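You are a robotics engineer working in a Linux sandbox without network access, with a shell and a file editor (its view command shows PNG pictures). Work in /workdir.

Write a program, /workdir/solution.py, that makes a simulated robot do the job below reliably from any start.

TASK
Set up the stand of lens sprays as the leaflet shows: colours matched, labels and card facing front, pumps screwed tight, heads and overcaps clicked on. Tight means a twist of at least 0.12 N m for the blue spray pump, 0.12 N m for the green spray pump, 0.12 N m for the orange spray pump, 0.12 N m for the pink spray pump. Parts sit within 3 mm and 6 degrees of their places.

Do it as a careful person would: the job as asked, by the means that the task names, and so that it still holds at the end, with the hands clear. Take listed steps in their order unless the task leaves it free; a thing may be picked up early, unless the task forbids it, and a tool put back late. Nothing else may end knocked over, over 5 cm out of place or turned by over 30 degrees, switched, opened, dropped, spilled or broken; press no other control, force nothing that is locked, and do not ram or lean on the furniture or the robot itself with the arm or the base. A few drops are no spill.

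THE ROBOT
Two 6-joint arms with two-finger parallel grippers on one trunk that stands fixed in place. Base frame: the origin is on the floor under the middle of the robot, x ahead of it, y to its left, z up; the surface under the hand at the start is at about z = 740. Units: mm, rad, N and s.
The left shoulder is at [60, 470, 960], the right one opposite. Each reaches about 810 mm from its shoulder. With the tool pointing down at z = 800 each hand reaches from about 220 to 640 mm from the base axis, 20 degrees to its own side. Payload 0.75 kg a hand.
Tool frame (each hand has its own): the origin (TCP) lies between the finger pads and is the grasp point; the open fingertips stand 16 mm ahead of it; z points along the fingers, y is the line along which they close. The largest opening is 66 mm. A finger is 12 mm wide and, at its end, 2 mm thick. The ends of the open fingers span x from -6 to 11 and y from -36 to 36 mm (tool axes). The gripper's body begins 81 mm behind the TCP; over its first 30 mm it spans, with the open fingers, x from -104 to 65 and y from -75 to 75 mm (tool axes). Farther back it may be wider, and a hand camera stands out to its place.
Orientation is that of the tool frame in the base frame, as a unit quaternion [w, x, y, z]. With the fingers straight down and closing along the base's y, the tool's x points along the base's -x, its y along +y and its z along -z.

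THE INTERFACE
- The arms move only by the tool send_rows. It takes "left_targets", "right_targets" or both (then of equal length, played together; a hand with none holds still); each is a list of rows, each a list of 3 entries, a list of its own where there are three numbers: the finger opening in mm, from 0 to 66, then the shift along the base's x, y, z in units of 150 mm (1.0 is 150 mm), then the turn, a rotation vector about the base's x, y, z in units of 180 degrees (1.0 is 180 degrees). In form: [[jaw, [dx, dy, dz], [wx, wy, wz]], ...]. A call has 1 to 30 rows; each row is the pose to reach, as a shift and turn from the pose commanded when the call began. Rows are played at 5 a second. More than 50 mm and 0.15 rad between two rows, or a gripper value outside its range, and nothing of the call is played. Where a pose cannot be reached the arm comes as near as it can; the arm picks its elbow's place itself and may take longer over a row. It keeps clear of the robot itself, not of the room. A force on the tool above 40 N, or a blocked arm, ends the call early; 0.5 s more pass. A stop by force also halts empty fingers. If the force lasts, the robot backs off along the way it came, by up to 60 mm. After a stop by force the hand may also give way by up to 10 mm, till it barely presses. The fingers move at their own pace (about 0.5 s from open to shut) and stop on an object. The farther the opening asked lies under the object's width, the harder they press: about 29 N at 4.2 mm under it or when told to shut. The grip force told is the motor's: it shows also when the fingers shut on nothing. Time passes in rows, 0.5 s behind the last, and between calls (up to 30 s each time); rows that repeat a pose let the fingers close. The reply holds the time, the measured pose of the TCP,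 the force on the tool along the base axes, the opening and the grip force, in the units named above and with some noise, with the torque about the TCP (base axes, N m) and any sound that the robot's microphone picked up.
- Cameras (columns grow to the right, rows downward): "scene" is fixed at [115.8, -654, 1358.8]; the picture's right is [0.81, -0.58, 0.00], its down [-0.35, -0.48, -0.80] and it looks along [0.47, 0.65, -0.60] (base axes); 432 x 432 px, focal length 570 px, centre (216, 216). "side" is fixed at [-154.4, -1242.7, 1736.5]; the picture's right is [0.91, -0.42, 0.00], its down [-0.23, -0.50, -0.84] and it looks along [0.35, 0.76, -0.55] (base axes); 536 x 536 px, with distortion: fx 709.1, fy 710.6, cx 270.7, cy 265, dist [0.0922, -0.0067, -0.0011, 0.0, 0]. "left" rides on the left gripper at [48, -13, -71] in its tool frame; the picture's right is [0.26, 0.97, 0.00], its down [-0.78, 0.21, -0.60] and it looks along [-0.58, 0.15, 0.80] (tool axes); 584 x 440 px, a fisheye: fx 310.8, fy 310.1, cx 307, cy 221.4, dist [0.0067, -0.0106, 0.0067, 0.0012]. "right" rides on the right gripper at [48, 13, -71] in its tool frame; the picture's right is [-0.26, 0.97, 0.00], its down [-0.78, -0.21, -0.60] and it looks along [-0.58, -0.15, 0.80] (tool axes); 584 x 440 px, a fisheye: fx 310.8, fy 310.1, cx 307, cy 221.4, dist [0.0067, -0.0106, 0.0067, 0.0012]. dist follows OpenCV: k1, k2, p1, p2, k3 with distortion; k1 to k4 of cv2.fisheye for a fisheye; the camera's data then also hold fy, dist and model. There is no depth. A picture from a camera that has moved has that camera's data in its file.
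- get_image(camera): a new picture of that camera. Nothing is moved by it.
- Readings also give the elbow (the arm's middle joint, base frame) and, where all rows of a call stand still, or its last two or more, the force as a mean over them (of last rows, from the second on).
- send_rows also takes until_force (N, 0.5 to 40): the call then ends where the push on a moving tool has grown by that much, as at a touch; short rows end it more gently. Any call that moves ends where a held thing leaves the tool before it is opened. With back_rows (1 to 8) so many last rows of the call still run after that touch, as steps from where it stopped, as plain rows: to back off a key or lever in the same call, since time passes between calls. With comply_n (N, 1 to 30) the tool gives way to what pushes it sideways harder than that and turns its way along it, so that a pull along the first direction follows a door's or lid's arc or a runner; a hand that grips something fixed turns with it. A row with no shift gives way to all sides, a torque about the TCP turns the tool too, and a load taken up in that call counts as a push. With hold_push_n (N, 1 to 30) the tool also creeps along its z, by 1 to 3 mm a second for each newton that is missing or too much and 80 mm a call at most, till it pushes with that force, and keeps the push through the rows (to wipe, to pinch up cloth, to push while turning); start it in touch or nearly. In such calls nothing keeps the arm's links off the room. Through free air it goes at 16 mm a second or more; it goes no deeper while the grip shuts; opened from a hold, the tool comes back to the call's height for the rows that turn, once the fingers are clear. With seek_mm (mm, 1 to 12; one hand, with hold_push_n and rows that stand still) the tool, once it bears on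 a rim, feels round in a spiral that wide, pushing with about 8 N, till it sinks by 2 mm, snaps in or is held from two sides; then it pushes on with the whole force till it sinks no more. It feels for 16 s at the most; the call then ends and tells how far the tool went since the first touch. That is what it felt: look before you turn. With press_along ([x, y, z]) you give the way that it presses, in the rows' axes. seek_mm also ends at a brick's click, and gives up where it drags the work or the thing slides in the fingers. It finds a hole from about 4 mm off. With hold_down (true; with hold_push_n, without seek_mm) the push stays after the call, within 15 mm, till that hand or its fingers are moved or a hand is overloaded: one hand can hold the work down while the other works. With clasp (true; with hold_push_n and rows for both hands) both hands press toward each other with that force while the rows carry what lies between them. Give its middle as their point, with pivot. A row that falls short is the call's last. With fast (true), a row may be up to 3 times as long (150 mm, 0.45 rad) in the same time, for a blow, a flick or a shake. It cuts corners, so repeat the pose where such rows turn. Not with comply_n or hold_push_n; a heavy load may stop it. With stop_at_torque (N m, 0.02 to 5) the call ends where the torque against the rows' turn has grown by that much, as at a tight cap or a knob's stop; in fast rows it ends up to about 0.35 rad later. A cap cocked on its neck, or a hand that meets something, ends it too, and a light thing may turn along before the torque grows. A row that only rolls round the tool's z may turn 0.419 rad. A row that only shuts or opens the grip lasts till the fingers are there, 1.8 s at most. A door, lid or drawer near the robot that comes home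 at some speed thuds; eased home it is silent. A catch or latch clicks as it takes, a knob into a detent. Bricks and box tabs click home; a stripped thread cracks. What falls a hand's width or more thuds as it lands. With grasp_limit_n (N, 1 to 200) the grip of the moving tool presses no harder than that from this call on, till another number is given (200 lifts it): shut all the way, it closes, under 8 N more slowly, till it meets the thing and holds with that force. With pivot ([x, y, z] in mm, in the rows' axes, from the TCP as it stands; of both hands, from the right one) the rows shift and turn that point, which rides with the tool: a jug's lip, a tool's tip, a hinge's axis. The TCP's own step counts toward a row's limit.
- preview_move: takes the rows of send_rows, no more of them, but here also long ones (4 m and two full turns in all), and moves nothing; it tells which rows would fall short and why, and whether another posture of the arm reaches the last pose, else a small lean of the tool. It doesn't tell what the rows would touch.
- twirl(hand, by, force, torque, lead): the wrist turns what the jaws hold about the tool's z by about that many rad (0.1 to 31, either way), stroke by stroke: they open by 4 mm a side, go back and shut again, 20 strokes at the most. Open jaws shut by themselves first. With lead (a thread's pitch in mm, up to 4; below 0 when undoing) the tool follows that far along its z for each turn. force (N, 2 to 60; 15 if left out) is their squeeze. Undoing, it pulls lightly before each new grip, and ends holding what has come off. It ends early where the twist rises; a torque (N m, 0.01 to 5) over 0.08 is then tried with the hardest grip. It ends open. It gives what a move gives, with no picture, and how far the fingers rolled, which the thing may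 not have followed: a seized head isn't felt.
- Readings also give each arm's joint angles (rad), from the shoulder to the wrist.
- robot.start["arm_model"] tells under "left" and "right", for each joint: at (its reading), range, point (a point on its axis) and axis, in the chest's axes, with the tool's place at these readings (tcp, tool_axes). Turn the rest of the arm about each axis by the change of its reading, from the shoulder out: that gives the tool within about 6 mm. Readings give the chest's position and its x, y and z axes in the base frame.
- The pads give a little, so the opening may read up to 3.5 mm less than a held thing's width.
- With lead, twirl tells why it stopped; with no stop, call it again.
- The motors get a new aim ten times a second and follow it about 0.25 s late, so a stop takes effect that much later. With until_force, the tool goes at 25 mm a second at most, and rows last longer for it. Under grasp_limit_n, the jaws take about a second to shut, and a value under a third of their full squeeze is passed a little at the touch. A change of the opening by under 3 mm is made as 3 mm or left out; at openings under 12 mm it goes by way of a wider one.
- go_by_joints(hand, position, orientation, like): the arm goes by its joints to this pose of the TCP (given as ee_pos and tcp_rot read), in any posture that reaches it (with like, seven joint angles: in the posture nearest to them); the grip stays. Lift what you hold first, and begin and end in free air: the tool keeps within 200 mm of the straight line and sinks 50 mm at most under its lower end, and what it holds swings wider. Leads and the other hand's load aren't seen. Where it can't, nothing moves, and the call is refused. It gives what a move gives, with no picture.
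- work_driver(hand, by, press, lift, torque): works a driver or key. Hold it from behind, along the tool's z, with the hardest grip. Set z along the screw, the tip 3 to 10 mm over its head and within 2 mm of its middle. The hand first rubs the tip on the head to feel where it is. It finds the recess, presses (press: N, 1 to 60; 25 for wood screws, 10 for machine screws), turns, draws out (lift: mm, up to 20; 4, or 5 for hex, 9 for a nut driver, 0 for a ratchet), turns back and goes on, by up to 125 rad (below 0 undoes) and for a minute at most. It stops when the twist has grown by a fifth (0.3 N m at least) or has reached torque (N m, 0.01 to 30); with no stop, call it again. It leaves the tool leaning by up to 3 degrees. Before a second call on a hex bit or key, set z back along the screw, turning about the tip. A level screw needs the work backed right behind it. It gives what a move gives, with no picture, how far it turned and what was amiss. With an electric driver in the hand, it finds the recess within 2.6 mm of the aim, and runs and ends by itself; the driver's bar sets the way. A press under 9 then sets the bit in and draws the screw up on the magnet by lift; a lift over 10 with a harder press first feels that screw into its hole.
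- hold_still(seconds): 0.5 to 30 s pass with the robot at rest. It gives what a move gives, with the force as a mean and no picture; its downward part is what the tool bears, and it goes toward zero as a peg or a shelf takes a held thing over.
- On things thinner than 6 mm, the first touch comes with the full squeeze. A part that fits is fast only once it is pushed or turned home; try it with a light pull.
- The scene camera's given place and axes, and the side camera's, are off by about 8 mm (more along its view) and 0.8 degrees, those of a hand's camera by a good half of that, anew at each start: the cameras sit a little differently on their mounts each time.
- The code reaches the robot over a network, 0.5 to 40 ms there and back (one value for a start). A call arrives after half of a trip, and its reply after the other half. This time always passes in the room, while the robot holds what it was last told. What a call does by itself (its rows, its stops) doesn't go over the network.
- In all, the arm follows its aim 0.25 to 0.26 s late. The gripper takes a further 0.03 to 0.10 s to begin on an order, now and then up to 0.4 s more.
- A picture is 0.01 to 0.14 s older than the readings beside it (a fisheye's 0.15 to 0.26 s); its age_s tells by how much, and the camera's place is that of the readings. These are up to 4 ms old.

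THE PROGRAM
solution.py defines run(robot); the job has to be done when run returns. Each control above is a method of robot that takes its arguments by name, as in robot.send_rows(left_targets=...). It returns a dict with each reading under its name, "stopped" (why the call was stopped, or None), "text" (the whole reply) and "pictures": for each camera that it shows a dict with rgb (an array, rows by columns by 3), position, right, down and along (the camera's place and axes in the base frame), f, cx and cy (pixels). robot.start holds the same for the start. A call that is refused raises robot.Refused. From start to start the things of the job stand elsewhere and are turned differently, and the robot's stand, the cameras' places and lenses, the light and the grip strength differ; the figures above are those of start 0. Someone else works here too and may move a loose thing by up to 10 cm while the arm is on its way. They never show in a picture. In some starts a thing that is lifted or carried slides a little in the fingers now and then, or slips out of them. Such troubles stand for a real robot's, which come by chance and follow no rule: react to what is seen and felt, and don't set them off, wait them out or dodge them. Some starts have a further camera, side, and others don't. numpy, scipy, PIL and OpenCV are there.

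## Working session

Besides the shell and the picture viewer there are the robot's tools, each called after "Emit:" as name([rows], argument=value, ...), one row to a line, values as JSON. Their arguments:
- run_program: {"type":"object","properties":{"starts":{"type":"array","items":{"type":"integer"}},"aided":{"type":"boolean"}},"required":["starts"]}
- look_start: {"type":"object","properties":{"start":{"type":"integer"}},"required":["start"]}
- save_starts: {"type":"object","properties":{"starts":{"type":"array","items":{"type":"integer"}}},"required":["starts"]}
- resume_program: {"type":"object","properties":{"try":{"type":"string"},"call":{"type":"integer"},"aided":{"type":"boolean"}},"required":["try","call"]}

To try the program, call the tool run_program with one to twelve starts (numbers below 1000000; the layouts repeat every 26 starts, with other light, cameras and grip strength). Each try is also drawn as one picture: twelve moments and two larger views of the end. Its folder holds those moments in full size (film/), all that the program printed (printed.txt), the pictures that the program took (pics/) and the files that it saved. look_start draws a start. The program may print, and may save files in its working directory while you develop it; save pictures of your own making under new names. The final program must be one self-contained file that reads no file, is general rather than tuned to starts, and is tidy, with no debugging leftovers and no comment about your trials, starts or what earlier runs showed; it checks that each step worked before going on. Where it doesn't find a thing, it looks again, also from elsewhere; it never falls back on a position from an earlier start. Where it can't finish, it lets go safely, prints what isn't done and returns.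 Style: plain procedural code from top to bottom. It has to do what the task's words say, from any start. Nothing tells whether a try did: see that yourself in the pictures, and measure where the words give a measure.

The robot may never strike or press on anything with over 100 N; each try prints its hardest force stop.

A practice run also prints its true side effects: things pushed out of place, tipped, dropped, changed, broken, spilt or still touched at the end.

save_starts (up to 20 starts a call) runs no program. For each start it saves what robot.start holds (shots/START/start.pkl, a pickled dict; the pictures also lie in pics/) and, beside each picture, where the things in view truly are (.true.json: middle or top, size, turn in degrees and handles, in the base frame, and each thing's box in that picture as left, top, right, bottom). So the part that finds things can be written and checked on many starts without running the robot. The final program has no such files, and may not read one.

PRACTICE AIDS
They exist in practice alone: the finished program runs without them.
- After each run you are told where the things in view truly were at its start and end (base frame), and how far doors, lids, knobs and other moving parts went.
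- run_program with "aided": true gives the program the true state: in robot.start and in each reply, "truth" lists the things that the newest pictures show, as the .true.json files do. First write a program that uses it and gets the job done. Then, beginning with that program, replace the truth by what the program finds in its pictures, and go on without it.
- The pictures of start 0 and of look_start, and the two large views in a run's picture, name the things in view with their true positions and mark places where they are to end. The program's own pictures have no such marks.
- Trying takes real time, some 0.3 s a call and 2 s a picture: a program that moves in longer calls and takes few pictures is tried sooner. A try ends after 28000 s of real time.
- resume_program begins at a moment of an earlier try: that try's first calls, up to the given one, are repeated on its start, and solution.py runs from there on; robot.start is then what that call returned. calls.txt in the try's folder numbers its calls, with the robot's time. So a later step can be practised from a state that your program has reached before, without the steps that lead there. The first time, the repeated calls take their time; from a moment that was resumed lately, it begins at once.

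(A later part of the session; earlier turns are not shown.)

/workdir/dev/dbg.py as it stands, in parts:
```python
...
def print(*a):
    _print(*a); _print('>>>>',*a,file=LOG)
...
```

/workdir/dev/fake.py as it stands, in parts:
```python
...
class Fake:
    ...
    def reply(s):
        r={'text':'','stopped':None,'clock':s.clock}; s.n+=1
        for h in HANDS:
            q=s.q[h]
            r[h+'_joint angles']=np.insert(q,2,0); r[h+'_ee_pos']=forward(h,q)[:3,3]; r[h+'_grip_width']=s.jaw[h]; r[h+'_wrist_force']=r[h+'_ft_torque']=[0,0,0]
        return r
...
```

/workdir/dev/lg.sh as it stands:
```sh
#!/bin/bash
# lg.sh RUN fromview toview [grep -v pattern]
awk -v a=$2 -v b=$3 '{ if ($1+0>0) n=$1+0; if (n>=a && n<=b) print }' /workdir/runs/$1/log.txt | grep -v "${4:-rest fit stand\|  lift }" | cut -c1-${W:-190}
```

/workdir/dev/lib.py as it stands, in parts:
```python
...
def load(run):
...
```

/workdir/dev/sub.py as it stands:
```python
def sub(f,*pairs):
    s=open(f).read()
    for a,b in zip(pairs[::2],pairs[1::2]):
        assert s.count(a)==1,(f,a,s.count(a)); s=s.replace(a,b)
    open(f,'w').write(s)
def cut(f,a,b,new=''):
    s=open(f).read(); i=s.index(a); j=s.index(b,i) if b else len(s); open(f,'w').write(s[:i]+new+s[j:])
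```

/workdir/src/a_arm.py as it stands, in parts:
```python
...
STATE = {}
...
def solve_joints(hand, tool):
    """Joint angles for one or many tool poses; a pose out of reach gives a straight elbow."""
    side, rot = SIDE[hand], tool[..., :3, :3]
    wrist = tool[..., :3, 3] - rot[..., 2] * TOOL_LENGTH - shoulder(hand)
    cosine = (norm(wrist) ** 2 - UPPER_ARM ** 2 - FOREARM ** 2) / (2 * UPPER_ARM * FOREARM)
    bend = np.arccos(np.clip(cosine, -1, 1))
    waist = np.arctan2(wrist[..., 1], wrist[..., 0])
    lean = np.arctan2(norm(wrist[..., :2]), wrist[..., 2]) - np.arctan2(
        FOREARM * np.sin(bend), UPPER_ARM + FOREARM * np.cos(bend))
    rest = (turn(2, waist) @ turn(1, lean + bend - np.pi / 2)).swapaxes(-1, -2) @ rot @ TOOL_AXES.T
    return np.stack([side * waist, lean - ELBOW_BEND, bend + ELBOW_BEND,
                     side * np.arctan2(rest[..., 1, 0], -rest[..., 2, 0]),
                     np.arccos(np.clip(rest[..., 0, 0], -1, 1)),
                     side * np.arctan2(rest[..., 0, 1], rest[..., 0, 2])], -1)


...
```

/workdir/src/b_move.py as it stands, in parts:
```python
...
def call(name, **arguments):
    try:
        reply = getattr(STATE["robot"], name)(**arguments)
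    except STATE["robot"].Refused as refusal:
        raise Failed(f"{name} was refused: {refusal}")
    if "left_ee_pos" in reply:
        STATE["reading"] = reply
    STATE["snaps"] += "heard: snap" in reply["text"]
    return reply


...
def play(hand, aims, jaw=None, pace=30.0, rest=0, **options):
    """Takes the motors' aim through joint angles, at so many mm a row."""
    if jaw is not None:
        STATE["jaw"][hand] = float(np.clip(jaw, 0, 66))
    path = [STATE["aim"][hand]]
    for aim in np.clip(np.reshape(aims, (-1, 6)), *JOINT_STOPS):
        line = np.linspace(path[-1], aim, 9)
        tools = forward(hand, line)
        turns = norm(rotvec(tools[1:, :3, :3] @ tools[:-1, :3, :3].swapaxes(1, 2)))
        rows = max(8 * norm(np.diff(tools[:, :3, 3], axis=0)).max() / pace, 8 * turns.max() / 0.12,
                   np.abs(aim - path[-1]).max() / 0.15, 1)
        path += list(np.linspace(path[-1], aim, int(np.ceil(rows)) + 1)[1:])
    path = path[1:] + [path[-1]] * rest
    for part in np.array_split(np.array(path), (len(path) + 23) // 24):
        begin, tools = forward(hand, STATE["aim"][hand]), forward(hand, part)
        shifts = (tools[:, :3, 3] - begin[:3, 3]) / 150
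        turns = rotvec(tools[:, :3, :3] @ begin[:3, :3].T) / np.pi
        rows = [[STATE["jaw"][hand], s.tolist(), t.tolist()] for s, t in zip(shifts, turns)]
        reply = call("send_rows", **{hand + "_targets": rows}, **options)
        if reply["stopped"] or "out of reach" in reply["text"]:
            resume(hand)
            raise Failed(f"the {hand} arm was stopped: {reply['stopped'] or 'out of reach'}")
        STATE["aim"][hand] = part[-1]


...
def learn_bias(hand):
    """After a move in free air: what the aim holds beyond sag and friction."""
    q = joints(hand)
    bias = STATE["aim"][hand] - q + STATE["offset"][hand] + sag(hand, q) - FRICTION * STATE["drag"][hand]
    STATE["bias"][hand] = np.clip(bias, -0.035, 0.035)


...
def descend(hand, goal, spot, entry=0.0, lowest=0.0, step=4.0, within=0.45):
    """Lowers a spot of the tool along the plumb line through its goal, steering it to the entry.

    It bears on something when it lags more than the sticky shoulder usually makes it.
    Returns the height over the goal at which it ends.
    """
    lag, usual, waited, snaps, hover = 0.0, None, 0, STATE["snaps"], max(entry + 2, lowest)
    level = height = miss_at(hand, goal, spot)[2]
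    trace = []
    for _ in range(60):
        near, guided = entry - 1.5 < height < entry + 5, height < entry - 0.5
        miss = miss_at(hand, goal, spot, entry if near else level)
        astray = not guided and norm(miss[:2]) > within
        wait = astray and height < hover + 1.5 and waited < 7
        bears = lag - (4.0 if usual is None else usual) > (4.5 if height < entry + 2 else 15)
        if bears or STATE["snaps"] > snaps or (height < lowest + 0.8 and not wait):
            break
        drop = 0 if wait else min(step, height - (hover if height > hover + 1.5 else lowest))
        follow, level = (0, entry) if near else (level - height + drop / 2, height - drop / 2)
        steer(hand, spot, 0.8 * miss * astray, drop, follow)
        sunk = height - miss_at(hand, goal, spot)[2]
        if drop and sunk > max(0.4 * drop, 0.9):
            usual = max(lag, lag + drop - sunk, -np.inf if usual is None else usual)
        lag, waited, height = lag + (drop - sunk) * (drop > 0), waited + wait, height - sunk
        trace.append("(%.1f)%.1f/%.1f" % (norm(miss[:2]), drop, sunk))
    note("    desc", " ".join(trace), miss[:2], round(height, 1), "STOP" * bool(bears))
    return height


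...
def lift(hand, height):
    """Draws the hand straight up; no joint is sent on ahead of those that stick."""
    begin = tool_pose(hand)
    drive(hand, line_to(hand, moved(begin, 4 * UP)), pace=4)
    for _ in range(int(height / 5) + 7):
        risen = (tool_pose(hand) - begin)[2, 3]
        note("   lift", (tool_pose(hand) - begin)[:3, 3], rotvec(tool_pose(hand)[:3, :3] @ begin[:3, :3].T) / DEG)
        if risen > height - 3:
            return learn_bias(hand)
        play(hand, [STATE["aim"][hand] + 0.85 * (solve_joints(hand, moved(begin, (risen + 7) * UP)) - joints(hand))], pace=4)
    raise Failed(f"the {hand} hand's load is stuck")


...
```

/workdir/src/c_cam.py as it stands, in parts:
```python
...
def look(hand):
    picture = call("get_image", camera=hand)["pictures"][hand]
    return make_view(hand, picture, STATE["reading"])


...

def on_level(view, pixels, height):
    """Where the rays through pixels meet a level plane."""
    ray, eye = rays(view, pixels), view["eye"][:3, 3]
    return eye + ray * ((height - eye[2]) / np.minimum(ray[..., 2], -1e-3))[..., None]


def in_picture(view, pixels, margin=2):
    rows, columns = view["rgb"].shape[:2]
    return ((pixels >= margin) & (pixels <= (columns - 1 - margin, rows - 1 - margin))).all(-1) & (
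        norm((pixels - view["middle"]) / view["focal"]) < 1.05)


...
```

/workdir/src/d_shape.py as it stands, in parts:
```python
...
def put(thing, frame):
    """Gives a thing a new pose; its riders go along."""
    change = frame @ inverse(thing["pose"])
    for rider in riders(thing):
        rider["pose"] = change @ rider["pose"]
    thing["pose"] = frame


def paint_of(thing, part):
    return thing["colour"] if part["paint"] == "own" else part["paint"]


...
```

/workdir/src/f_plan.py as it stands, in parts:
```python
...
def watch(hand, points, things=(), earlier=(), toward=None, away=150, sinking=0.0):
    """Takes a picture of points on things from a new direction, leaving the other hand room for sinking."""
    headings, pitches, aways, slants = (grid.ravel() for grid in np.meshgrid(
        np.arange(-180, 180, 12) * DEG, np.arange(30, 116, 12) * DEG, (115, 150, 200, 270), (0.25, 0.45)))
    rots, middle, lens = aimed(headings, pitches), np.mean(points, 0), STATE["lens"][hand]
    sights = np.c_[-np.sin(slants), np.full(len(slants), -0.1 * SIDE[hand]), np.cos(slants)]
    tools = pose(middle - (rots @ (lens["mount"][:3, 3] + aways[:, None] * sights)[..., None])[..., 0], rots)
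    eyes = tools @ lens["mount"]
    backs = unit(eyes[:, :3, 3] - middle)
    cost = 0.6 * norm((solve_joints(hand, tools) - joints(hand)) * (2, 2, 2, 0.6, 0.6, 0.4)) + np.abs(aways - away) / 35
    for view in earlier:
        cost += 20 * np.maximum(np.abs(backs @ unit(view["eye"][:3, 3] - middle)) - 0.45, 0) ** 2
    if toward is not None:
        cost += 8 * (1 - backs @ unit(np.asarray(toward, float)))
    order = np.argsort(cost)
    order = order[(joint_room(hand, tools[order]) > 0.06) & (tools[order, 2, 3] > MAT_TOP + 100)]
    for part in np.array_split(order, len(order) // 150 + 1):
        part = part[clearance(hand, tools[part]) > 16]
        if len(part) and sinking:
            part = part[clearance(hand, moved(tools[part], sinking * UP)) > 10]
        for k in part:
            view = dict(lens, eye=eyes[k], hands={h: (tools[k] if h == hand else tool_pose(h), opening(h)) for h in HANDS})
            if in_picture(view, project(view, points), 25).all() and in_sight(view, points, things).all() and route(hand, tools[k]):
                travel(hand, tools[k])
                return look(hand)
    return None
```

```bash
cd /workdir && cat dev/ov.py; python3 dev/ov.py 023_start0:89,90,92,93 bottle holder mat; python3 - <<'E'
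exec(open('/workdir/dev/lib.py').read())
V,tr=load('023_start0')
for i in (91,93):
    th=V[i]['things']; print(th['bottle','green']['pose'], th['stand',None]['pose'][:3,3], V[i]['hands']['left'])
print([t for t in tr if 'green atom' in t['name']])
E
python3 - <<'E'
import json,glob
for f in glob.glob('/workdir/shots/18/pics/*.true.json'):
    for t in json.load(open(f))['things']:
        if 'green atom' in t['name']: print(f,t)
E
```

```text
# ov.py RUN:i,j,k ... keys
exec(open('/workdir/dev/lib.py').read())
ims=[]; keys=sys.argv[-1].split(',')
for spec in sys.argv[1:-1]:
    run,lst=spec.split(':'); V,_=load(run)
    for i in map(int,lst.split(',')):
        im=overlay(V[i-1],keys); cv2.putText(im,f'{run.split("t")[-1]} {i} {V[i-1]["hand"]}',(2,14),0,.5,(255,255,0)); ims.append(im)
grid(ims,2 if len(ims)<5 else 3)
[[  0.    -0.5    0.87 675.89]
 [ -0.     0.87   0.5  128.63]
 [ -1.    -0.    -0.   758.1 ]
 [  0.     0.     0.     1.  ]] [521.38  16.5  752.43] (array([[ -0.77,   0.1 ,   0.63, 627.29],
       [  0.08,   1.  ,  -0.05, 150.26],
       [ -0.64,   0.01,  -0.77, 860.15],
       [  0.  ,   0.  ,   0.  ,   1.  ]]), 59.8)
[[  0.    -0.5    0.87 674.29]
 [ -0.     0.87   0.5  129.04]
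 [ -1.    -0.    -0.   757.79]
 [  0.     0.     0.     1.  ]] [521.38  16.5  752.43] (array([[ -0.77,   0.09,   0.64, 665.45],
       [  0.07,   1.  ,  -0.06, 145.11],
       [ -0.64,  -0.  ,  -0.77, 792.06],
       [  0.  ,   0.  ,   0.  ,   1.  ]]), 59.8)
[{'name': 'green atomiser bottle', 'centre': [710.0, 153.0, 757.0], 'size': [34.0, 34.0, 74.0], 'yaw': -60.0, 'tilt': 90, 'foot_top_z': [740.0, 774.0]}]
/workdir/shots/18/pics/000_side.true.json {'name': 'green atomiser bottle', 'centre': [719.0, 165.0, 757.0], 'size': [34.0, 34.0, 74.0], 'yaw': 8.0, 'tilt': 90, 'foot_top_z': [740.0, 774.0], 'box': [302, 189, 322, 213]}
/workdir/shots/18/pics/000_scene.true.json {'name': 'green atomiser bottle', 'centre': [719.0, 165.0, 757.0], 'size': [34.0, 34.0, 74.0], 'yaw': 8.0, 'tilt': 90, 'foot_top_z': [740.0, 774.0], 'box': [75, 347, 116, 380]}
/workdir/shots/18/pics/000_right.true.json {'name': 'green atomiser bottle', 'centre': [719.0, 165.0, 757.0], 'size': [34.0, 34.0, 74.0], 'yaw': 8.0, 'tilt': 90, 'foot_top_z': [740.0, 774.0]}
/workdir/shots/18/pics/000_left.true.json {'name': 'green atomiser bottle', 'centre': [719.0, 165.0, 757.0], 'size': [34.0, 34.0, 74.0], 'yaw': 8.0, 'tilt': 90, 'foot_top_z': [740.0, 774.0]}Traceback (most recent call last):
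  File "/workdir/dev/ov.py", line 5, in <module>
    run,lst=spec.split(':'); V,_=load(run)
    ^^^^^^^
ValueError: not enough values to unpack (expected 2, got 1)
```

View /tmp/m.png

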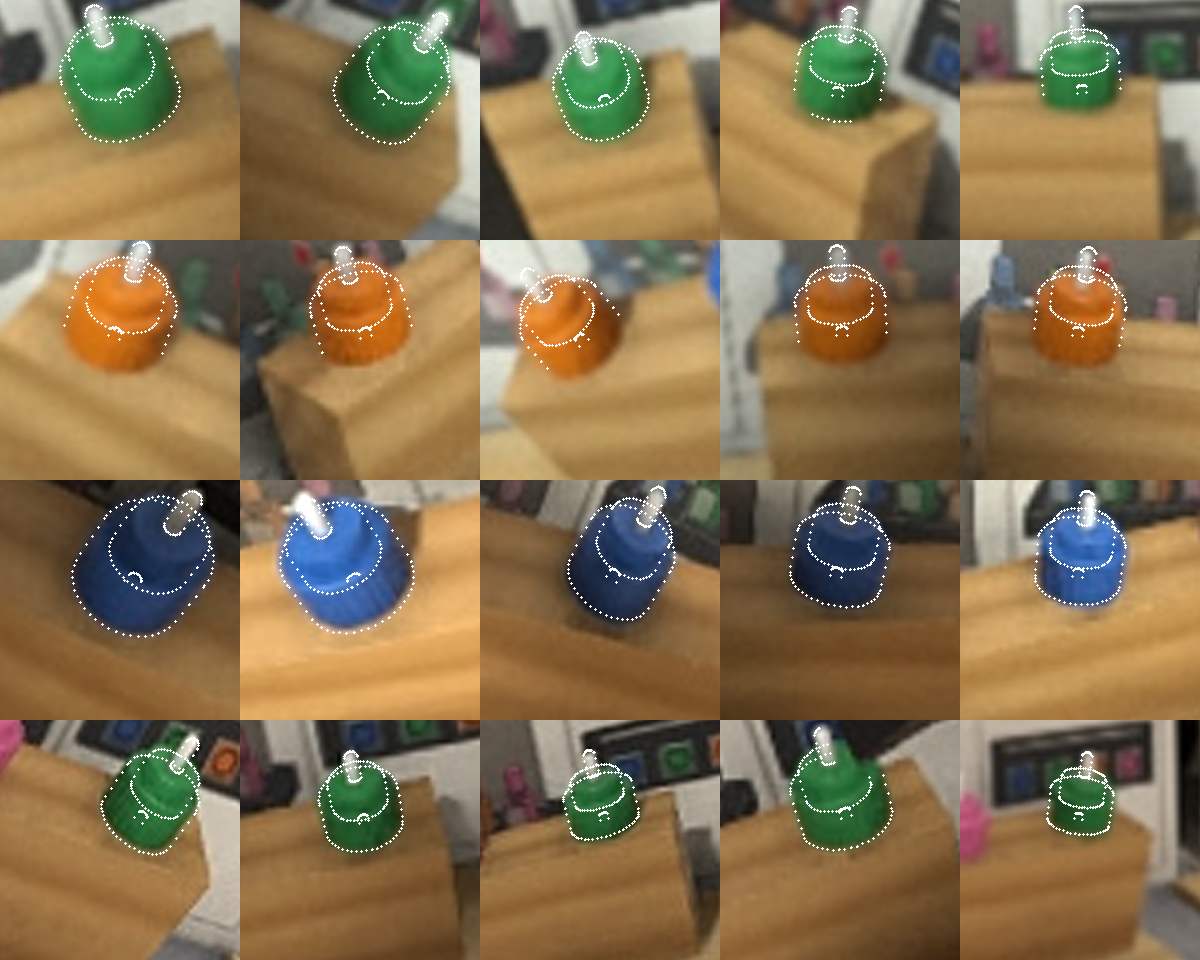

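```bash
cd /workdir && python3 dev/ov.py 023_start0:89,90,92,94,95,96 bottle,holder,mat; python3 - <<'E'
import cv2,numpy as np
a=cv2.imread('/workdir/shots/18/pics/000_scene.png'); b=cv2.imread('/workdir/shots/18/pics/000_side.png')
A=cv2.resize(a[282:432,20:220],None,fx=3.5,fy=3.5,interpolation=cv2.INTER_CUBIC); B=cv2.resize(b[160:235,262:362],None,fx=7,fy=7,interpolation=cv2.INTER_CUBIC)
cv2.imwrite('/tmp/n.png',np.hstack([A,B]))
import json; print(json.load(open('/workdir/shots/18/pics/000_scene.json')))
E
```

```text
{'position': [579.5, 447.6, 1611.0], 'right': [-0.9225, 0.386, 0.0], 'down': [0.3195, 0.7636, -0.5612], 'along': [-0.2166, -0.5177, -0.8277], 'f': 410.7, 'cx': 216.0, 'cy': 216.0, 'age_s': 0.037}
```

View /tmp/m.png

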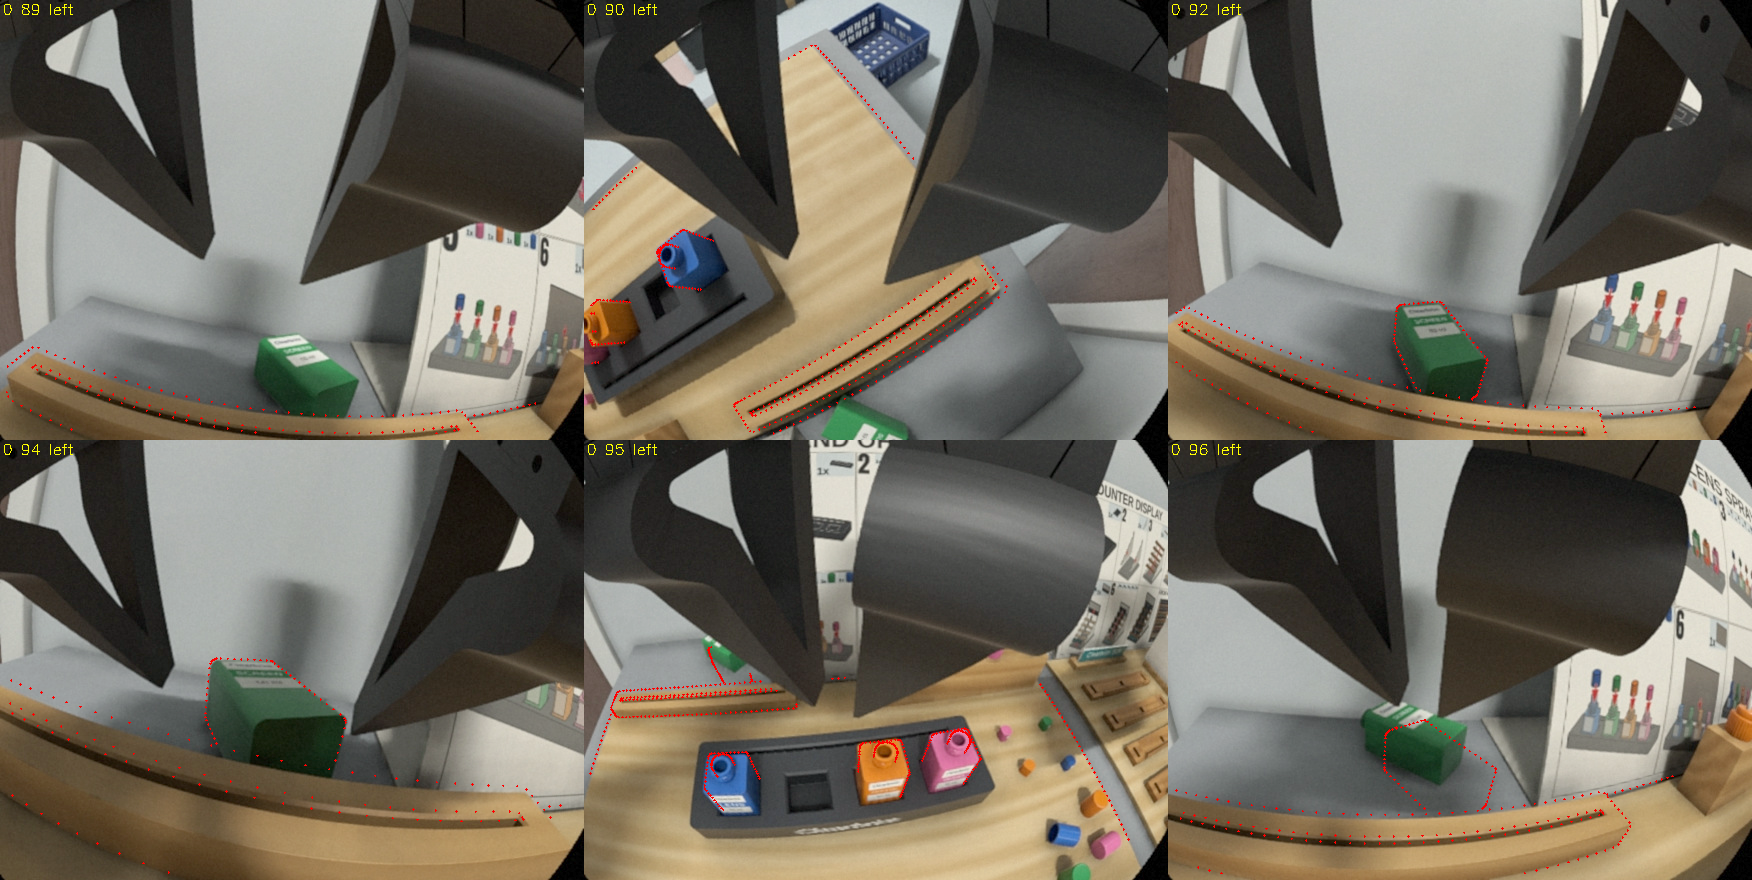

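View /tmp/n.png

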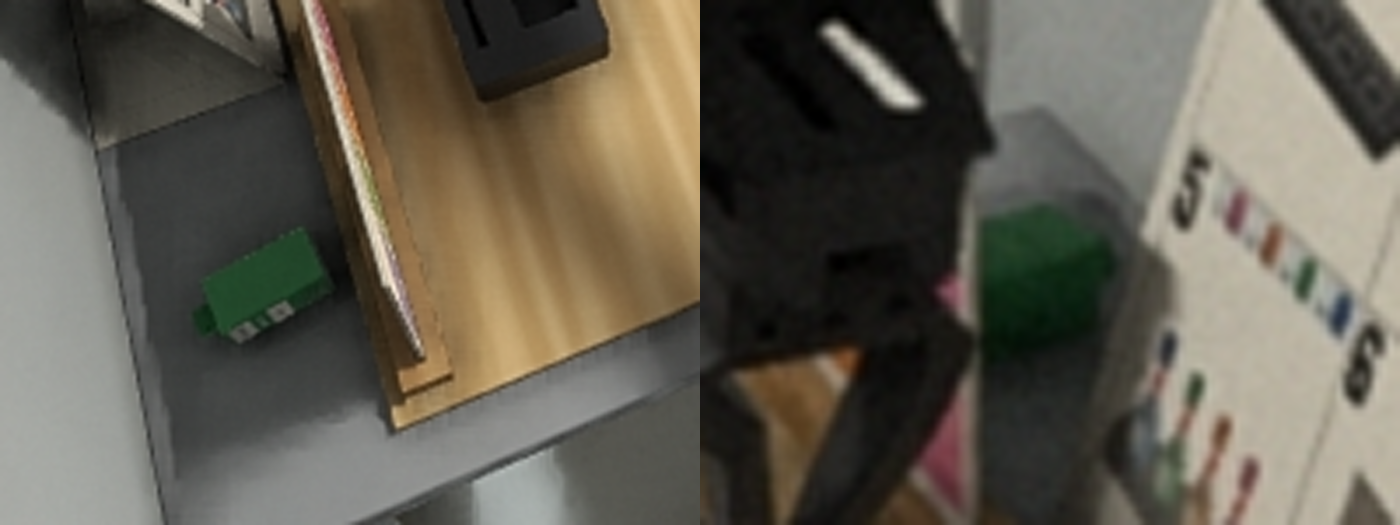

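```bash
cd /workdir && cat runs/02[23]_*/log.txt | grep SAID | cut -c6-150 | sed 's/[0-9.-]\+/N/g' | sort | uniq -c | sort -rn | head -20; cat runs/023_*/log.txt | grep '>>>>' | sed 's/\(blue\|green\|orange\|pink\) //g' | cut -c1-110 | sort | uniq -c | sort -rn | head -40; cp -r src /workdir/src_023
```

```text
    113   SAID stops so far: N, the hardest at N N
     69   SAID heard: snap
      9   SAID stops so far: N, the hardest at N N | stopped in row N (right hand): the force on the tool passed its limit at N N (the readings are fro
      3   SAID stopped in row N (right hand): the force on the tool passed its limit at N N (the readings are from after the stop); the commanded pose i
      3   SAID heard: pop
      2   SAID heard: thud
      1   SAID right hand out of reach, approached as far as the arm can: row N (row N: the arm is stretched; short by N mm and N rad) | stops so
      1   SAID heard: thud | stops so far: N, the hardest at N N | stopped in row N (left hand): the force on the tool passed its limit at N N (the rea
      1   SAID heard: snap | stops so far: N, the hardest at N N | stopped in row N (right hand): the force on the tool passed its limit at N N (the re
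     36 >>>> while freeing the hands: the cap cannot be brought to its place as it is held
     28 >>>> cap: the pump is not where it was
     14 >>>> cap: no way is found to move the cap
     12 >>>> cap: the cap is not found
     11 >>>> head: the head is not found
      9 >>>> head: the pump is not where it was
      7 >>>> pump: the pump is not found
      7 >>>> enough
      5 >>>> while freeing the hands: the stand is not found
      5 >>>> head: the head is not where it was
      5 >>>> card: the card is not where it was
      5 >>>> cap: it does not click on
      4 >>>> card: the fingers did not close on the card
      4 >>>> card: it is not seen over the groove
      4 >>>> bottle: no way is found to take it from behind the card
      3 >>>> while freeing the hands: the left arm cannot reach along its way
      3 >>>> cap: the cap is not seen in the hand
      3 >>>> bottle: the bottle is not found
      3 >>>> bottle: no way is found to move the bottle
      2 >>>> head: the head is not seen in its place
      2 >>>> head: the head could not be taken the right way round
      2 >>>> head: the head cannot be brought to its place as it is held
      2 >>>> card: it does not sit down in the groove
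      2 >>>> cap: the right arm was stopped: stopped in row 4 (right hand): the force on the tool passed its limit at 
      2 >>>> The stand is set up.
      1 >>>> pump: the bottle is not where it was
      1 >>>> pump: no way is found to move the pump
      1 >>>> head: the fingers did not close on the head
      1 >>>> head: no way is found to move the head
      1 >>>> card: the left arm cannot reach along its way
      1 >>>> card: its other corner does not find the groove
      1 >>>> card: it is not seen in the hand
      1 >>>> cap: the right arm was stopped: stopped in row 3 (right hand): the force on the tool passed its limit at 
      1 >>>> cap: the cap is not where it was
      1 >>>> cap: the cap could not be taken the right way round
      1 >>>> bottle: the fingers did not close on the bottle
      1 >>>> bottle: it does not sit in its pocket
      1 >>>> Not done: head, cap, card
      1 >>>> Not done: card
      1 >>>> Not done: cap
```

```bash
cd /workdir/src && python3 - <<'E'
exec(open('/workdir/dev/sub.py').read())
sub('a_arm.py','a pose out of reach gives a straight elbow.','a pose out of reach gives a stretched arm.',
 'np.clip(cosine, -1, 1)','np.clip(cosine, -1, 0.99)')
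sub('b_move.py','''    STATE["snaps"] += "heard: snap" in reply["text"]
''','''    heard = reply["text"].partition("heard:")[2]
    STATE["snaps"] = max(STATE["snaps"] + ("snap" in heard) - ("pop" in heard), 0)
''',
 '''8 * turns.max() / 0.12,
                   np.abs(aim - path[-1]).max() / 0.15, 1)''','''8 * turns.max() / 0.14,
                   np.abs(aim - path[-1]).max() / 0.2, 1)''',
 '''    lag, usual, waited, snaps, hover = 0.0, None, 0, STATE["snaps"], max(entry + 2, lowest)''',
 '''    lag, usual, waited, hover = 0.0, None, 0, max(entry + 2, lowest)''',
 'if bears or STATE["snaps"] > snaps or','if bears or STATE["snaps"] or',
 '''    """Draws the hand straight up; no joint is sent on ahead of those that stick."""''',
 '''    """Draws the hand straight up, unless its load snaps on; no joint is sent on ahead of those that stick."""''',
 '''        if risen > height - 3:
            return learn_bias(hand)''','''        if STATE["snaps"]:
            return
        if risen > height - 3:
            return learn_bias(hand)''')
cut('c_cam.py','def on_level','def in_picture')
sub('d_shape.py','''def paint_of(''','''def seat_on(thing, base, seat):
    """Has a thing sit on a base, at a pose in the base's frame."""
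    put(thing, base["pose"] @ seat)
    thing.update(base=base, seat=seat)


def paint_of(''')
sub('f_plan.py','''    """Takes a picture of points on things from a new direction, leaving the other hand room for sinking."""''',
'''    """A list of one picture of points on things from a new direction, or of none; the other hand keeps room for sinking."""''',
'''                return look(hand)
    return None''','''                return [look(hand)]
    return []''')
E
grep -n "watch(\|view_of(" *.py
```

```text
f_plan.py:128:def watch(hand, points, things=(), earlier=(), toward=None, away=150, sinking=0.0):
h_find.py:202:def view_of(points, things=(), earlier=(), toward=None, away=150):
h_find.py:208:            view = watch(hand, points, things, earlier, toward, away)
h_find.py:225:        view, spots = view_of(spots[:1], toward=UP, away=250), spots[1:]
h_find.py:237:        view = view_of(middle_of(thing)[None], [thing], views, toward, 150 if views else 220)
h_find.py:292:    views = list(filter(None, [view_of(middle, [stand] + riders(stand), toward=(-0.5, 0, 1), away=270)]))
h_find.py:295:    views += filter(None, [view_of(middle + (0, side, 90), [stand] + riders(stand), toward=(-100, side, 200), away=270)
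i_ops.py:181:    return not load_of(watcher) and watch(watcher, np.array([point, point + 10 * UP]), [thing, base],
j_job.py:258:        view = watch(OTHER[hand], seen, [card, base], views, toward, 200)
```

```bash
cd /workdir && grep -n "MARK held_.*cap" runs/023_start5/log.txt runs/023_start4/log.txt | cut -c1-90; a=$(grep "MARK held_pink_cap" runs/023_start5/log.txt | head -1 | awk '{print $1}'); W=230 dev/lg.sh 023_start5 $a $((a+12)) 'rest fit bottle\|  lift '; cat dev/pics.py | head -20
```

```text
runs/023_start5/log.txt:1091: 323 MARK held_blue_cap 1905
runs/023_start5/log.txt:1177: 349 MARK held_green_cap 2034
runs/023_start5/log.txt:1244: 365 MARK held_orange_cap 2092
runs/023_start5/log.txt:1316: 378 MARK held_orange_cap 2149
runs/023_start5/log.txt:1438: 412 MARK held_pink_cap 2314
runs/023_start4/log.txt:1030: 318 MARK held_blue_cap 1751
runs/023_start4/log.txt:1087: 332 MARK held_blue_cap 1802
runs/023_start4/log.txt:1119: 346 MARK held_blue_cap 1859
runs/023_start4/log.txt:1168: 358 MARK held_blue_cap 1907
runs/023_start4/log.txt:1236: 374 MARK held_green_cap 1968
runs/023_start4/log.txt:1500: 477 MARK held_orange_cap 2291
runs/023_start4/log.txt:1729: 523 MARK held_pink_cap 2542
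runs/023_start4/log.txt:1742: 529 MARK held_pink_cap 2557
runs/023_start4/log.txt:1823: 546 MARK held_green_cap 2657
runs/023_start4/log.txt:1900: 562 MARK held_green_cap 2731
runs/023_start4/log.txt:1910: 568 MARK held_green_cap 2746
runs/023_start4/log.txt:1941: 578 MARK held_green_cap 2786
 412 held fit pink cap [0.55 0.45] [0.61 0.04 0.01] [0.47 2.62 0.34]
 412 MARK held_pink_cap 2314
 413 held fit pink cap [0.73] [ 0.55 -0.09  0.38] [0.82 2.27 0.43]
 413 rest fit stand 0.4 [-1.19 -2.29 -2.16] -0.35
 413 rest fit pink bottle 0.36 [ 2.66 -1.46  0.54] 0.17
 413 rest fit pink pump 0.28 [ 1.05 -0.15  0.1 ] -0.0
 414 WATCHED True
 415 held fit pink cap [0.74] [ 0.21 -0.   -0.21] [ 0.07 -0.19  0.02]
 415 rest fit stand 0.49 [ 0.01 -0.05  0.45] -0.15
 415 rest fit pink bottle 0.38 [ 0.93 -0.32  0.13] 0.62
 415 rest fit pink pump 0.0 [0. 0. 0.] 0.0
 416 rest fit stand 0.33 [-0.55 -0.57  3.22] 0.11
 416 rest fit pink bottle 0.31 [ 0.18  0.19 -0.12] 0.59
 416 rest fit pink pump 0.32 [ 0.05  0.08 -0.15] 0.0
 416   side 0.32 [-2.11  0.05 -2.98] angle 84.94 depth 2.75 rest 2.2
 416     desc (1.9)4.0/2.1 (1.1)4.0/3.6 (1.8)2.2/2.5 (3.2)0.0/0.1 (1.2)0.0/0.1 [-0.19  0.06] 25.2 
 417 held fit pink cap [0.65] [-0.04 -0.09  0.05] [ 0.08  0.11 -0.07]
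 417 rest fit stand 0.5 [-0.92  0.97 -0.17] 0.11
 417 rest fit pink bottle 0.28 [-0.07 -0.05  0.11] 0.33
 417 rest fit pink pump 0.0 [-0.04 -0.04  0.  ] 0.0
 418 rest fit stand 0.34 [ 0.47 -1.4   3.32] 0.04
 418 rest fit pink bottle 0.45 [ 0.16  0.42 -0.56] 0.25
 418 rest fit pink pump 0.59 [ 0.04  0.05 -0.2 ] 0.0
 418   side 0.53 [-1.67 -0.8  -0.18] angle 81.26 depth 2.68 rest 1.71
 418   MISS pink cap [ 0.65 -0.71] 25.32 [-0.45  0.2  -0.12]
 418     desc (1.0)0.0/0.4 (1.6)0.0/0.4 (1.7)0.0/-0.6 (0.1)4.0/0.1 (2.7)0.0/1.7 (0.7)0.0/2.9 (0.6)4.0/-0.0 (1.1)4.0/2.3 (1.7)4.0/0.2 (1.4)4.0/0.4 [0.93 1.59] 17.7 STOP
 419 held fit pink cap [0.6] [ 0.37 -0.11  0.21] [ 0.1   0.23 -0.  ]
 419 rest fit stand 0.49 [ 1.04 -1.05 -0.11] 0.03
 419 rest fit pink bottle 0.61 [-0.13  0.07  0.11] 0.29
 419 rest fit pink pump 0.03 [-0.07 -0.    0.  ] 0.0
 420 rest fit stand 0.32 [-0.46 -0.45  3.29] 0.06
 420 rest fit pink bottle 0.38 [ 0.43  0.47 -0.44] 0.6
 420 rest fit pink pump 0.68 [ 0.1   0.14 -0.4 ] -0.0
 420   side 0.46 [-1.99 -0.78  0.37] angle 78.17 depth 2.05 rest 2.01
 420   DOWN pink cap [ 0.65  2.82 18.33] [-3.4, -3.3, 9.8]
 420     desc (2.9)4.0/0.1 (3.4)4.0/-0.0 (4.2)4.0/0.1 [3.4  2.83] 18.1 STOP
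 421 held fit pink cap [0.64] [-0.4  -0.09  0.04] [0.08 0.06 0.07]
 421 rest fit stand 0.48 [ 0.25 -0.18 -0.39] -0.06
 421 rest fit pink bottle 0.47 [1.04 0.08 0.14] 0.32
 421 rest fit pink pump 0.04 [ 0.6   0.36 -0.03] -0.0
 422 rest fit stand 0.31 [-0.55 -0.21  3.59] 0.05
 422 rest fit pink bottle 0.33 [ 0.69  0.55 -0.62] 0.09
 422 rest fit pink pump 0.55 [-0.03  0.15 -0.29] 0.0
 422   side 0.47 [-2.06 -0.81 -0.42] angle 78.29 depth 2.13 rest 2.12
 422   DOWN pink cap [ 1.54  2.92 18.1 ] [-4.3, -5.7, 18.6]
 422     desc (1.1)4.0/-0.0 (1.0)4.0/0.1 (1.0)4.0/4.7 (0.4)1.6/2.2 (0.8)0.0/-0.0 (0.9)0.0/0.0 (0.8)0.0/-0.0 (1.0)0.0/-0.2 (0.5)0.0/0.2 (0.6)0.0/0.6 (0.7)0.0/-0.0 [ 0.42 -0.09] 24.5 
 423 held fit pink cap [0.64] [-0.2   0.11 -0.54] [ 0.14 -0.36  0.02]
 423 rest fit stand 0.49 [-0.6   0.63  0.4 ] -0.11
 423 rest fit pink bottle 0.3 [-0.83 -0.42  0.1 ] 0.16
 423 rest fit pink pump 0.04 [-0.26 -0.1   0.02] -0.0
 424 rest fit stand 0.33 [-0.19 -0.72  3.39] 0.22
 424 rest fit pink bottle 0.42 [ 0.21  0.47 -0.57] 0.02
 424 rest fit pink pump 0.58 [-0.03  0.14 -0.38] 0.0
 424   side 0.55 [-1.53 -0.57  0.01] angle 81.0 depth 1.95 rest 1.56
 424   MISS pink cap [ 1.76 -0.32] 24.57 [-0.15  0.68 -0.23]
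 424     desc (1.8)0.0/-0.8 (2.5)0.0/0.3 (1.3)0.0/-0.0 (1.8)0.0/0.4 (1.0)0.0/-0.8 (0.9)0.0/0.0 [-0.11 -0.19] 25.5 
# pics.py kind colour half  RUN:i,j,k RUN:...   [-e]
exec(open('/workdir/dev/lib.py').read())
a=[x for x in sys.argv[1:] if not x.startswith('-')]; ims=[]
for spec in a:
    run,kind,col,half,lst=spec.split(':'); V,_=load(run)
    for i in map(int,lst.split(',')):
        v=V[i-1]; STATE['things']=v['things']; t=v['things'][kind,col or None]
        c=apply(place_of(t,v),SHAPES[kind][0]['middle']); s=v['focal'][0]/norm(c-v['eye'][:3,3]); pts=[]
        if '-e' in sys.argv:
            for o in v['things'].values():
                if o['colour']==(col or None):
                    for p in SHAPES[o['kind']]: pts.append((outline(v,o,p,place_of(o,v))[1],(255,255,255) if o is t else (0,255,255)))
        ims.append(crop(v,project(v,c),float(half)*s,300,pts,.75,f'{run.split("t")[-1]} {i}'))
grid(ims,4)
```

```bash
cd /workdir && python3 dev/pics.py -e 023_start5:cap:pink:40:413,415,417,418,419,420,421,422 023_start4:cap:orange:40:478,480,482,483,484,485,486,487; a=477; W=200 dev/lg.sh 023_start4 $a $((a+10)) 'rest fit bottle\|  lift \|held fit'
```

```text
 477 MARK held_orange_cap 2291
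 478 rest fit stand 0.26 [ 1.5  3.4 -2.2] -0.71
 478 rest fit orange bottle 0.1 [ 0.17  0.1  -0.02] -0.14
 478 rest fit orange pump 0.11 [ 0.08 -0.02  0.03] -0.0
 479 WATCHED True
 480 rest fit stand 0.23 [-0.22 -1.64  1.22] 0.08
 480 rest fit orange bottle 0.03 [-0.12 -0.11 -0.01] 0.03
 480 rest fit orange pump 0.0 [0. 0. 0.] 0.0
 481 rest fit stand 0.26 [-2.87 -1.82  1.24] 0.66
 481 rest fit orange bottle 0.38 [1.36 0.51 0.68] 0.55
 481 rest fit orange pump 0.45 [ 0.21  0.02 -0.1 ] -0.0
 481   side 0.45 [ 0.3   1.52 -0.42] angle 73.24 depth 0.57 rest -1.46
 481     desc (2.1)4.0/1.3 (0.5)4.0/2.7 (1.4)3.9/4.1 (1.8)0.0/0.4 (1.2)0.0/1.0 (1.6)0.0/1.0 (1.8)0.0/0.2 (1.1)0.0/0.2 (1.4)0.0/-0.1 [-0.23 -0.13] 22.7 
 482 rest fit stand 0.26 [-0.16 -4.15 -0.48] -0.35
 482 rest fit orange bottle 0.21 [ 0.11 -1.28  0.02] 0.15
 482 rest fit orange pump 0.07 [ 0.32 -0.31  0.  ] 0.0
 483 rest fit stand 0.27 [-2.07  2.66  0.99] 0.97
 483 rest fit orange bottle 0.26 [-0.2   0.1  -0.35] 0.0
 483 rest fit orange pump 0.34 [1.66 0.97 1.22] -0.0
 483   side 0.34 [-1.36 -3.18  0.61] angle 70.47 depth -0.12 rest 3.44
 483   MISS orange cap [-0.45  6.15] 23.9 [1.99 0.49 0.46]
 483     desc (3.4)4.0/2.8 (0.8)4.0/0.5 (1.0)4.0/0.1 (1.3)4.0/4.6 (0.8)4.0/3.9 (1.5)0.0/0.9 (1.4)0.0/-0.0 (0.9)0.0/-0.6 (0.7)0.0/0.7 (1.0)0.0/0.8 [-0.19 -0.14] 24.6 
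 484 rest fit stand 0.27 [ 0.22 -0.31  0.18] 0.35
 484 rest fit orange bottle 0.29 [ 0.33  0.05 -0.03] 0.11
 484 rest fit orange pump 0.0 [0. 0. 0.] 0.0
 485 rest fit stand 0.27 [-2.52  2.81  1.01] 0.63
 485 rest fit orange bottle 0.32 [1.37 0.98 0.54] 0.3
 485 rest fit orange pump 0.39 [ 0.19  0.15 -0.13] -0.0
 485   side 0.39 [-1.16 -3.32  0.41] angle 69.8 depth -0.63 rest 3.48
 485   MISS orange cap [-0.94 -0.42] 24.76 [-1.94  0.76  0.17]
 485     desc (1.0)0.0/-0.3 (0.3)4.0/2.1 (0.6)0.0/1.2 (0.5)0.0/-0.3 (0.6)0.0/-0.0 (0.1)4.0/2.0 (0.4)4.0/-0.2 (1.5)4.0/0.2 [1.34 1.3 ] 20.0 STOP
 486 rest fit stand 0.27 [-0.4   0.28  0.24] 0.03
 486 rest fit orange bottle 0.32 [ 0.35  1.12 -0.08] 0.45
 486 rest fit orange pump 0.0 [0. 0. 0.] 0.0
 487 rest fit stand 0.27 [-2.29  2.45  1.04] 0.61
 487 rest fit orange bottle 0.25 [-0.41 -0.06 -0.49] -0.58
 487 rest fit orange pump 0.15 [-0.19  0.13 -0.3 ] -0.0
 487   side 0.15 [ 0.51 -1.6   0.96] angle 68.96 depth -0.63 rest 1.17
 487   DOWN orange cap [ 1.58 -0.44 20.14] [-7.0, -7.8, 5.2]
 487     RUB 23 20.1 1.5,-1.7,19.7 1.6,-0.9,19.8 1.6,-0.5,19.8 2.0,0.4,19.9 1.4,-1.4,19.8 1.4,-1.0,19.7 0.9,-1.2,19.7 1.0,-0.8,19.8 1.5,-0.3,19.6 1.2,1.9,20.4 1.1,1.5,20.2 0.6,-0.3,19.7 0.1,-0.8,19.6 
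 487     desc (2.8)4.0/-0.1 (3.6)4.0/0.1 (4.3)4.0/0.4 [1.89 4.78] 19.6 STOP
```

View /tmp/m.png

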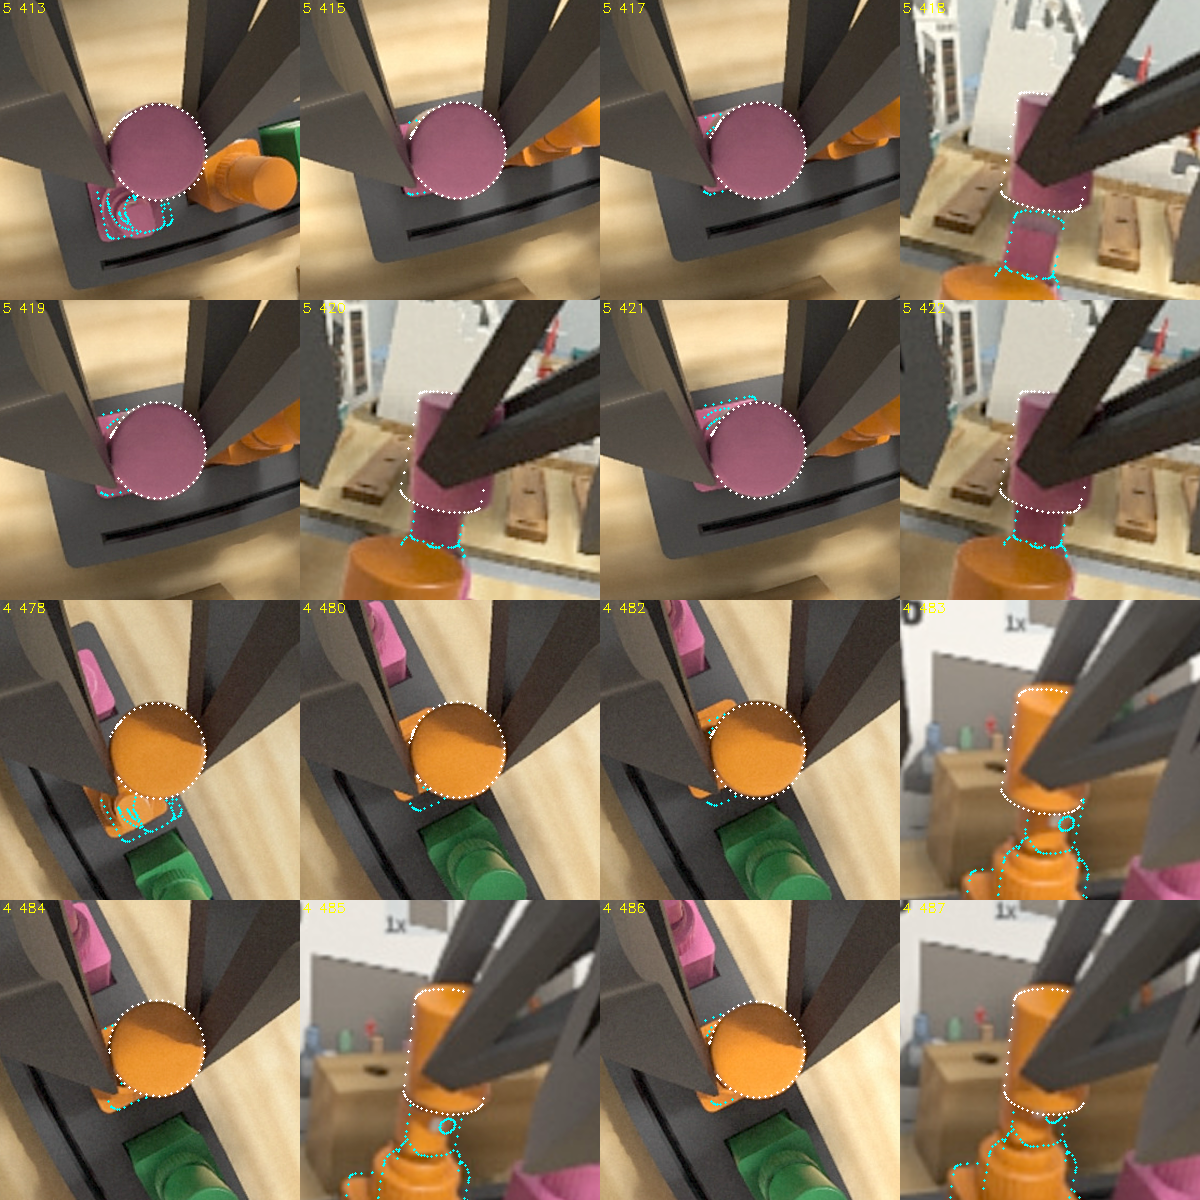

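```bash
cd /workdir && for f in runs/023_*/log.txt; do awk -v r=${f:14:2} '/PLAN .* cap/{p=$0; sub(/.*PLAN /,"",p); n=0} /DOWN .* cap/&&n==0{n=1; d=$0; sub(/.*cap /,"",d); sub(/\] .*/,"]",d); print r,p,d}' $f; done | sed "s/[(']//g; s/\.0//g" | cut -c1-150
```

```text
1/ blue cap [right, 22), [[-121, 60], , 4.9), [14, 30], F, 5.4)])], 0)) [ 1.    07 -1.89]
1/ green cap [right, 22), [[105, 55], , 0.5), [75, 55], , 0)])], 0)) [3.12 0.59 4.43]
11 blue cap [left, 22), [[-60, 55], , 0.5), [-106, 55], , 0)])], 0)) [-1.47  0.18  27]
11 green cap [left, 22), [[-45, 55], , 0.1), [-74, 55], , 0)])], 0)) [ 0.3  -0.62  0.79]
11 orange cap [right, 22), [[165, 55], , 0), [46, 55], , 0)])], 0)) [1.36 23 4.12]
11 pink cap [right, 22), [[-60, 45], F, 4.3), [1, 45], , 0.5)])], 0)) [1.45 2.24 4.87]
14 blue cap [right, 22), [[90, 40], , 1.9), [45, 40], , 4.4)])], 0)) [0.75 0.39 0.77]
14 green cap [right, 22), [[90, 50], , 0.7), [47, 50], , 0.6)])], 0)) [0.72 12 0.28]
14 orange cap [right, 22), [[-30, 55], , 0.2), [46, 55], , 0)])], 0)) [-0.44  1.72  4.91]
14 pink cap [right, 22), [[90, 35], , 5.3), [61, 55], F, 3)])], 0)) [3.66 2.1  5.18]
2/ blue cap [right, 22), [[120, 45], , 0.7), [56, 45], , 1.8)])], 0)) [ 1.92 -0.55 22.14]
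2/ green cap [left, 22), [[-63, 45], , 4.4), [-5, 45], F, 3.5)])], 0)) [ 08 -29  5.13]
3/ blue cap [right, 22), [[90, 55], , 0.5), [59, 55], , 0.2)])], 0)) [-08  0.63  1.65]
3/ green cap [right, 22), [[-119, 60], F, 4.8), [14, 30], , 2.4)])], 0)) [-0.24  04  1.19]
3/ pink cap [right, 22), [[-60, 55], , 0.3), [-1, 55], , 0)])], 0)) [ 1.18 -0.32 -07]
4/ blue cap [left, 22), [[-60, 55], , 0.5), [42, 55], , 0)])], 0)) [ 5.   -2.17  5.11]
4/ blue cap [left, 22), [[0, 60], , 1.2), [-93, 60], , 0)])], 0)) [-0.26 -0.81  4.61]
4/ green cap [left, 22), [[-45, 55], , 0.1), [-107, 55], , 0)])], 0)) [3.48 1.68 4.58]
4/ orange cap [right, 22), [[119, 35], , 8.7), [72, 55], F, 3)])], 0)) [ 1.58 -0.44 20.14]
4/ pink cap [right, 22), [[165, 55], , 0), [87, 55], , 0)])], 0)) [-0.16 -0.52 197]
4/ green cap [left, 22), [[-93, 60], , 0), [-78, 60], , 0)])], 0)) [ 9.66  13 10.52]
5/ blue cap [right, 22), [[90, 55], , 0.6), [44, 55], , 0.1)])], 0)) [0.12 0.55 1.73]
5/ green cap [right, 22), [[91, 35], , 12.2), [89, 55], F, 3)])], 0)) [0.29 0.69 5.82]
5/ orange cap [right, 22), [[-90, 60], , 0.4), [-2, 60], , 0)])], 0)) [2.34 1.43 3.54]
5/ pink cap [right, 22), [[90, 35], , 3.6), [119, 55], F, 3)])], 0)) [ 0.65  2.82 18.33]
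6/ blue cap [left, 22), [[-30, 45], F, 5.1), [-64, 45], , 0.5)])], 0)) [ 0.32 -0.42  4.47]
6/ green cap [right, 22), [[-1, 45], , 1.7), [25, 45], F, 3.8)])], 0)) [-0.27  0.65 12.91]
6/ orange cap [right, 22), [[-90, 55], , 0.5), [42, 55], , 0)])], 0)) [-0.19 -0.53  5.15]
6/ orange cap [right, 22), [[15, 55], , 0.4), [42, 55], , 0)])], 0)) [-0.42 -0.25  2.98]
6/ pink cap [right, 22), [[-90, 60], , 0.7), [12, 60], , 0)])], 0)) [04 1.88 4.95]
7/ blue cap [right, 22), [[-0, 40], , 1.2), [46, 40], , 3.2)])], 0)) [ 0.13 -03  12]
7/ orange cap [right, 22), [[10, 55], F, 7), [89, 35], , 1.6)])], 0)) [ 0.91 -0.47  5.49]
8/ blue cap [right, 22), [[18, 50], F, 6.6), [54, 40], , 2.2)])], 0)) [ 2.42 -0.83  58]
8/ green cap [right, 22), [[-33, 50], , 3.5), [27, 40], F, 4)])], 0)) [0.72 1.84 5.76]
8/ orange cap [right, 22), [[-90, 60], , 0.5), [26, 60], , 0)])], 0)) [2.31 1.13 0.92]
8/ pink cap [right, 22), [[-90, 60], , 0.6), [-5, 60], , 0)])], 0)) [0.91 15 5.52]
```

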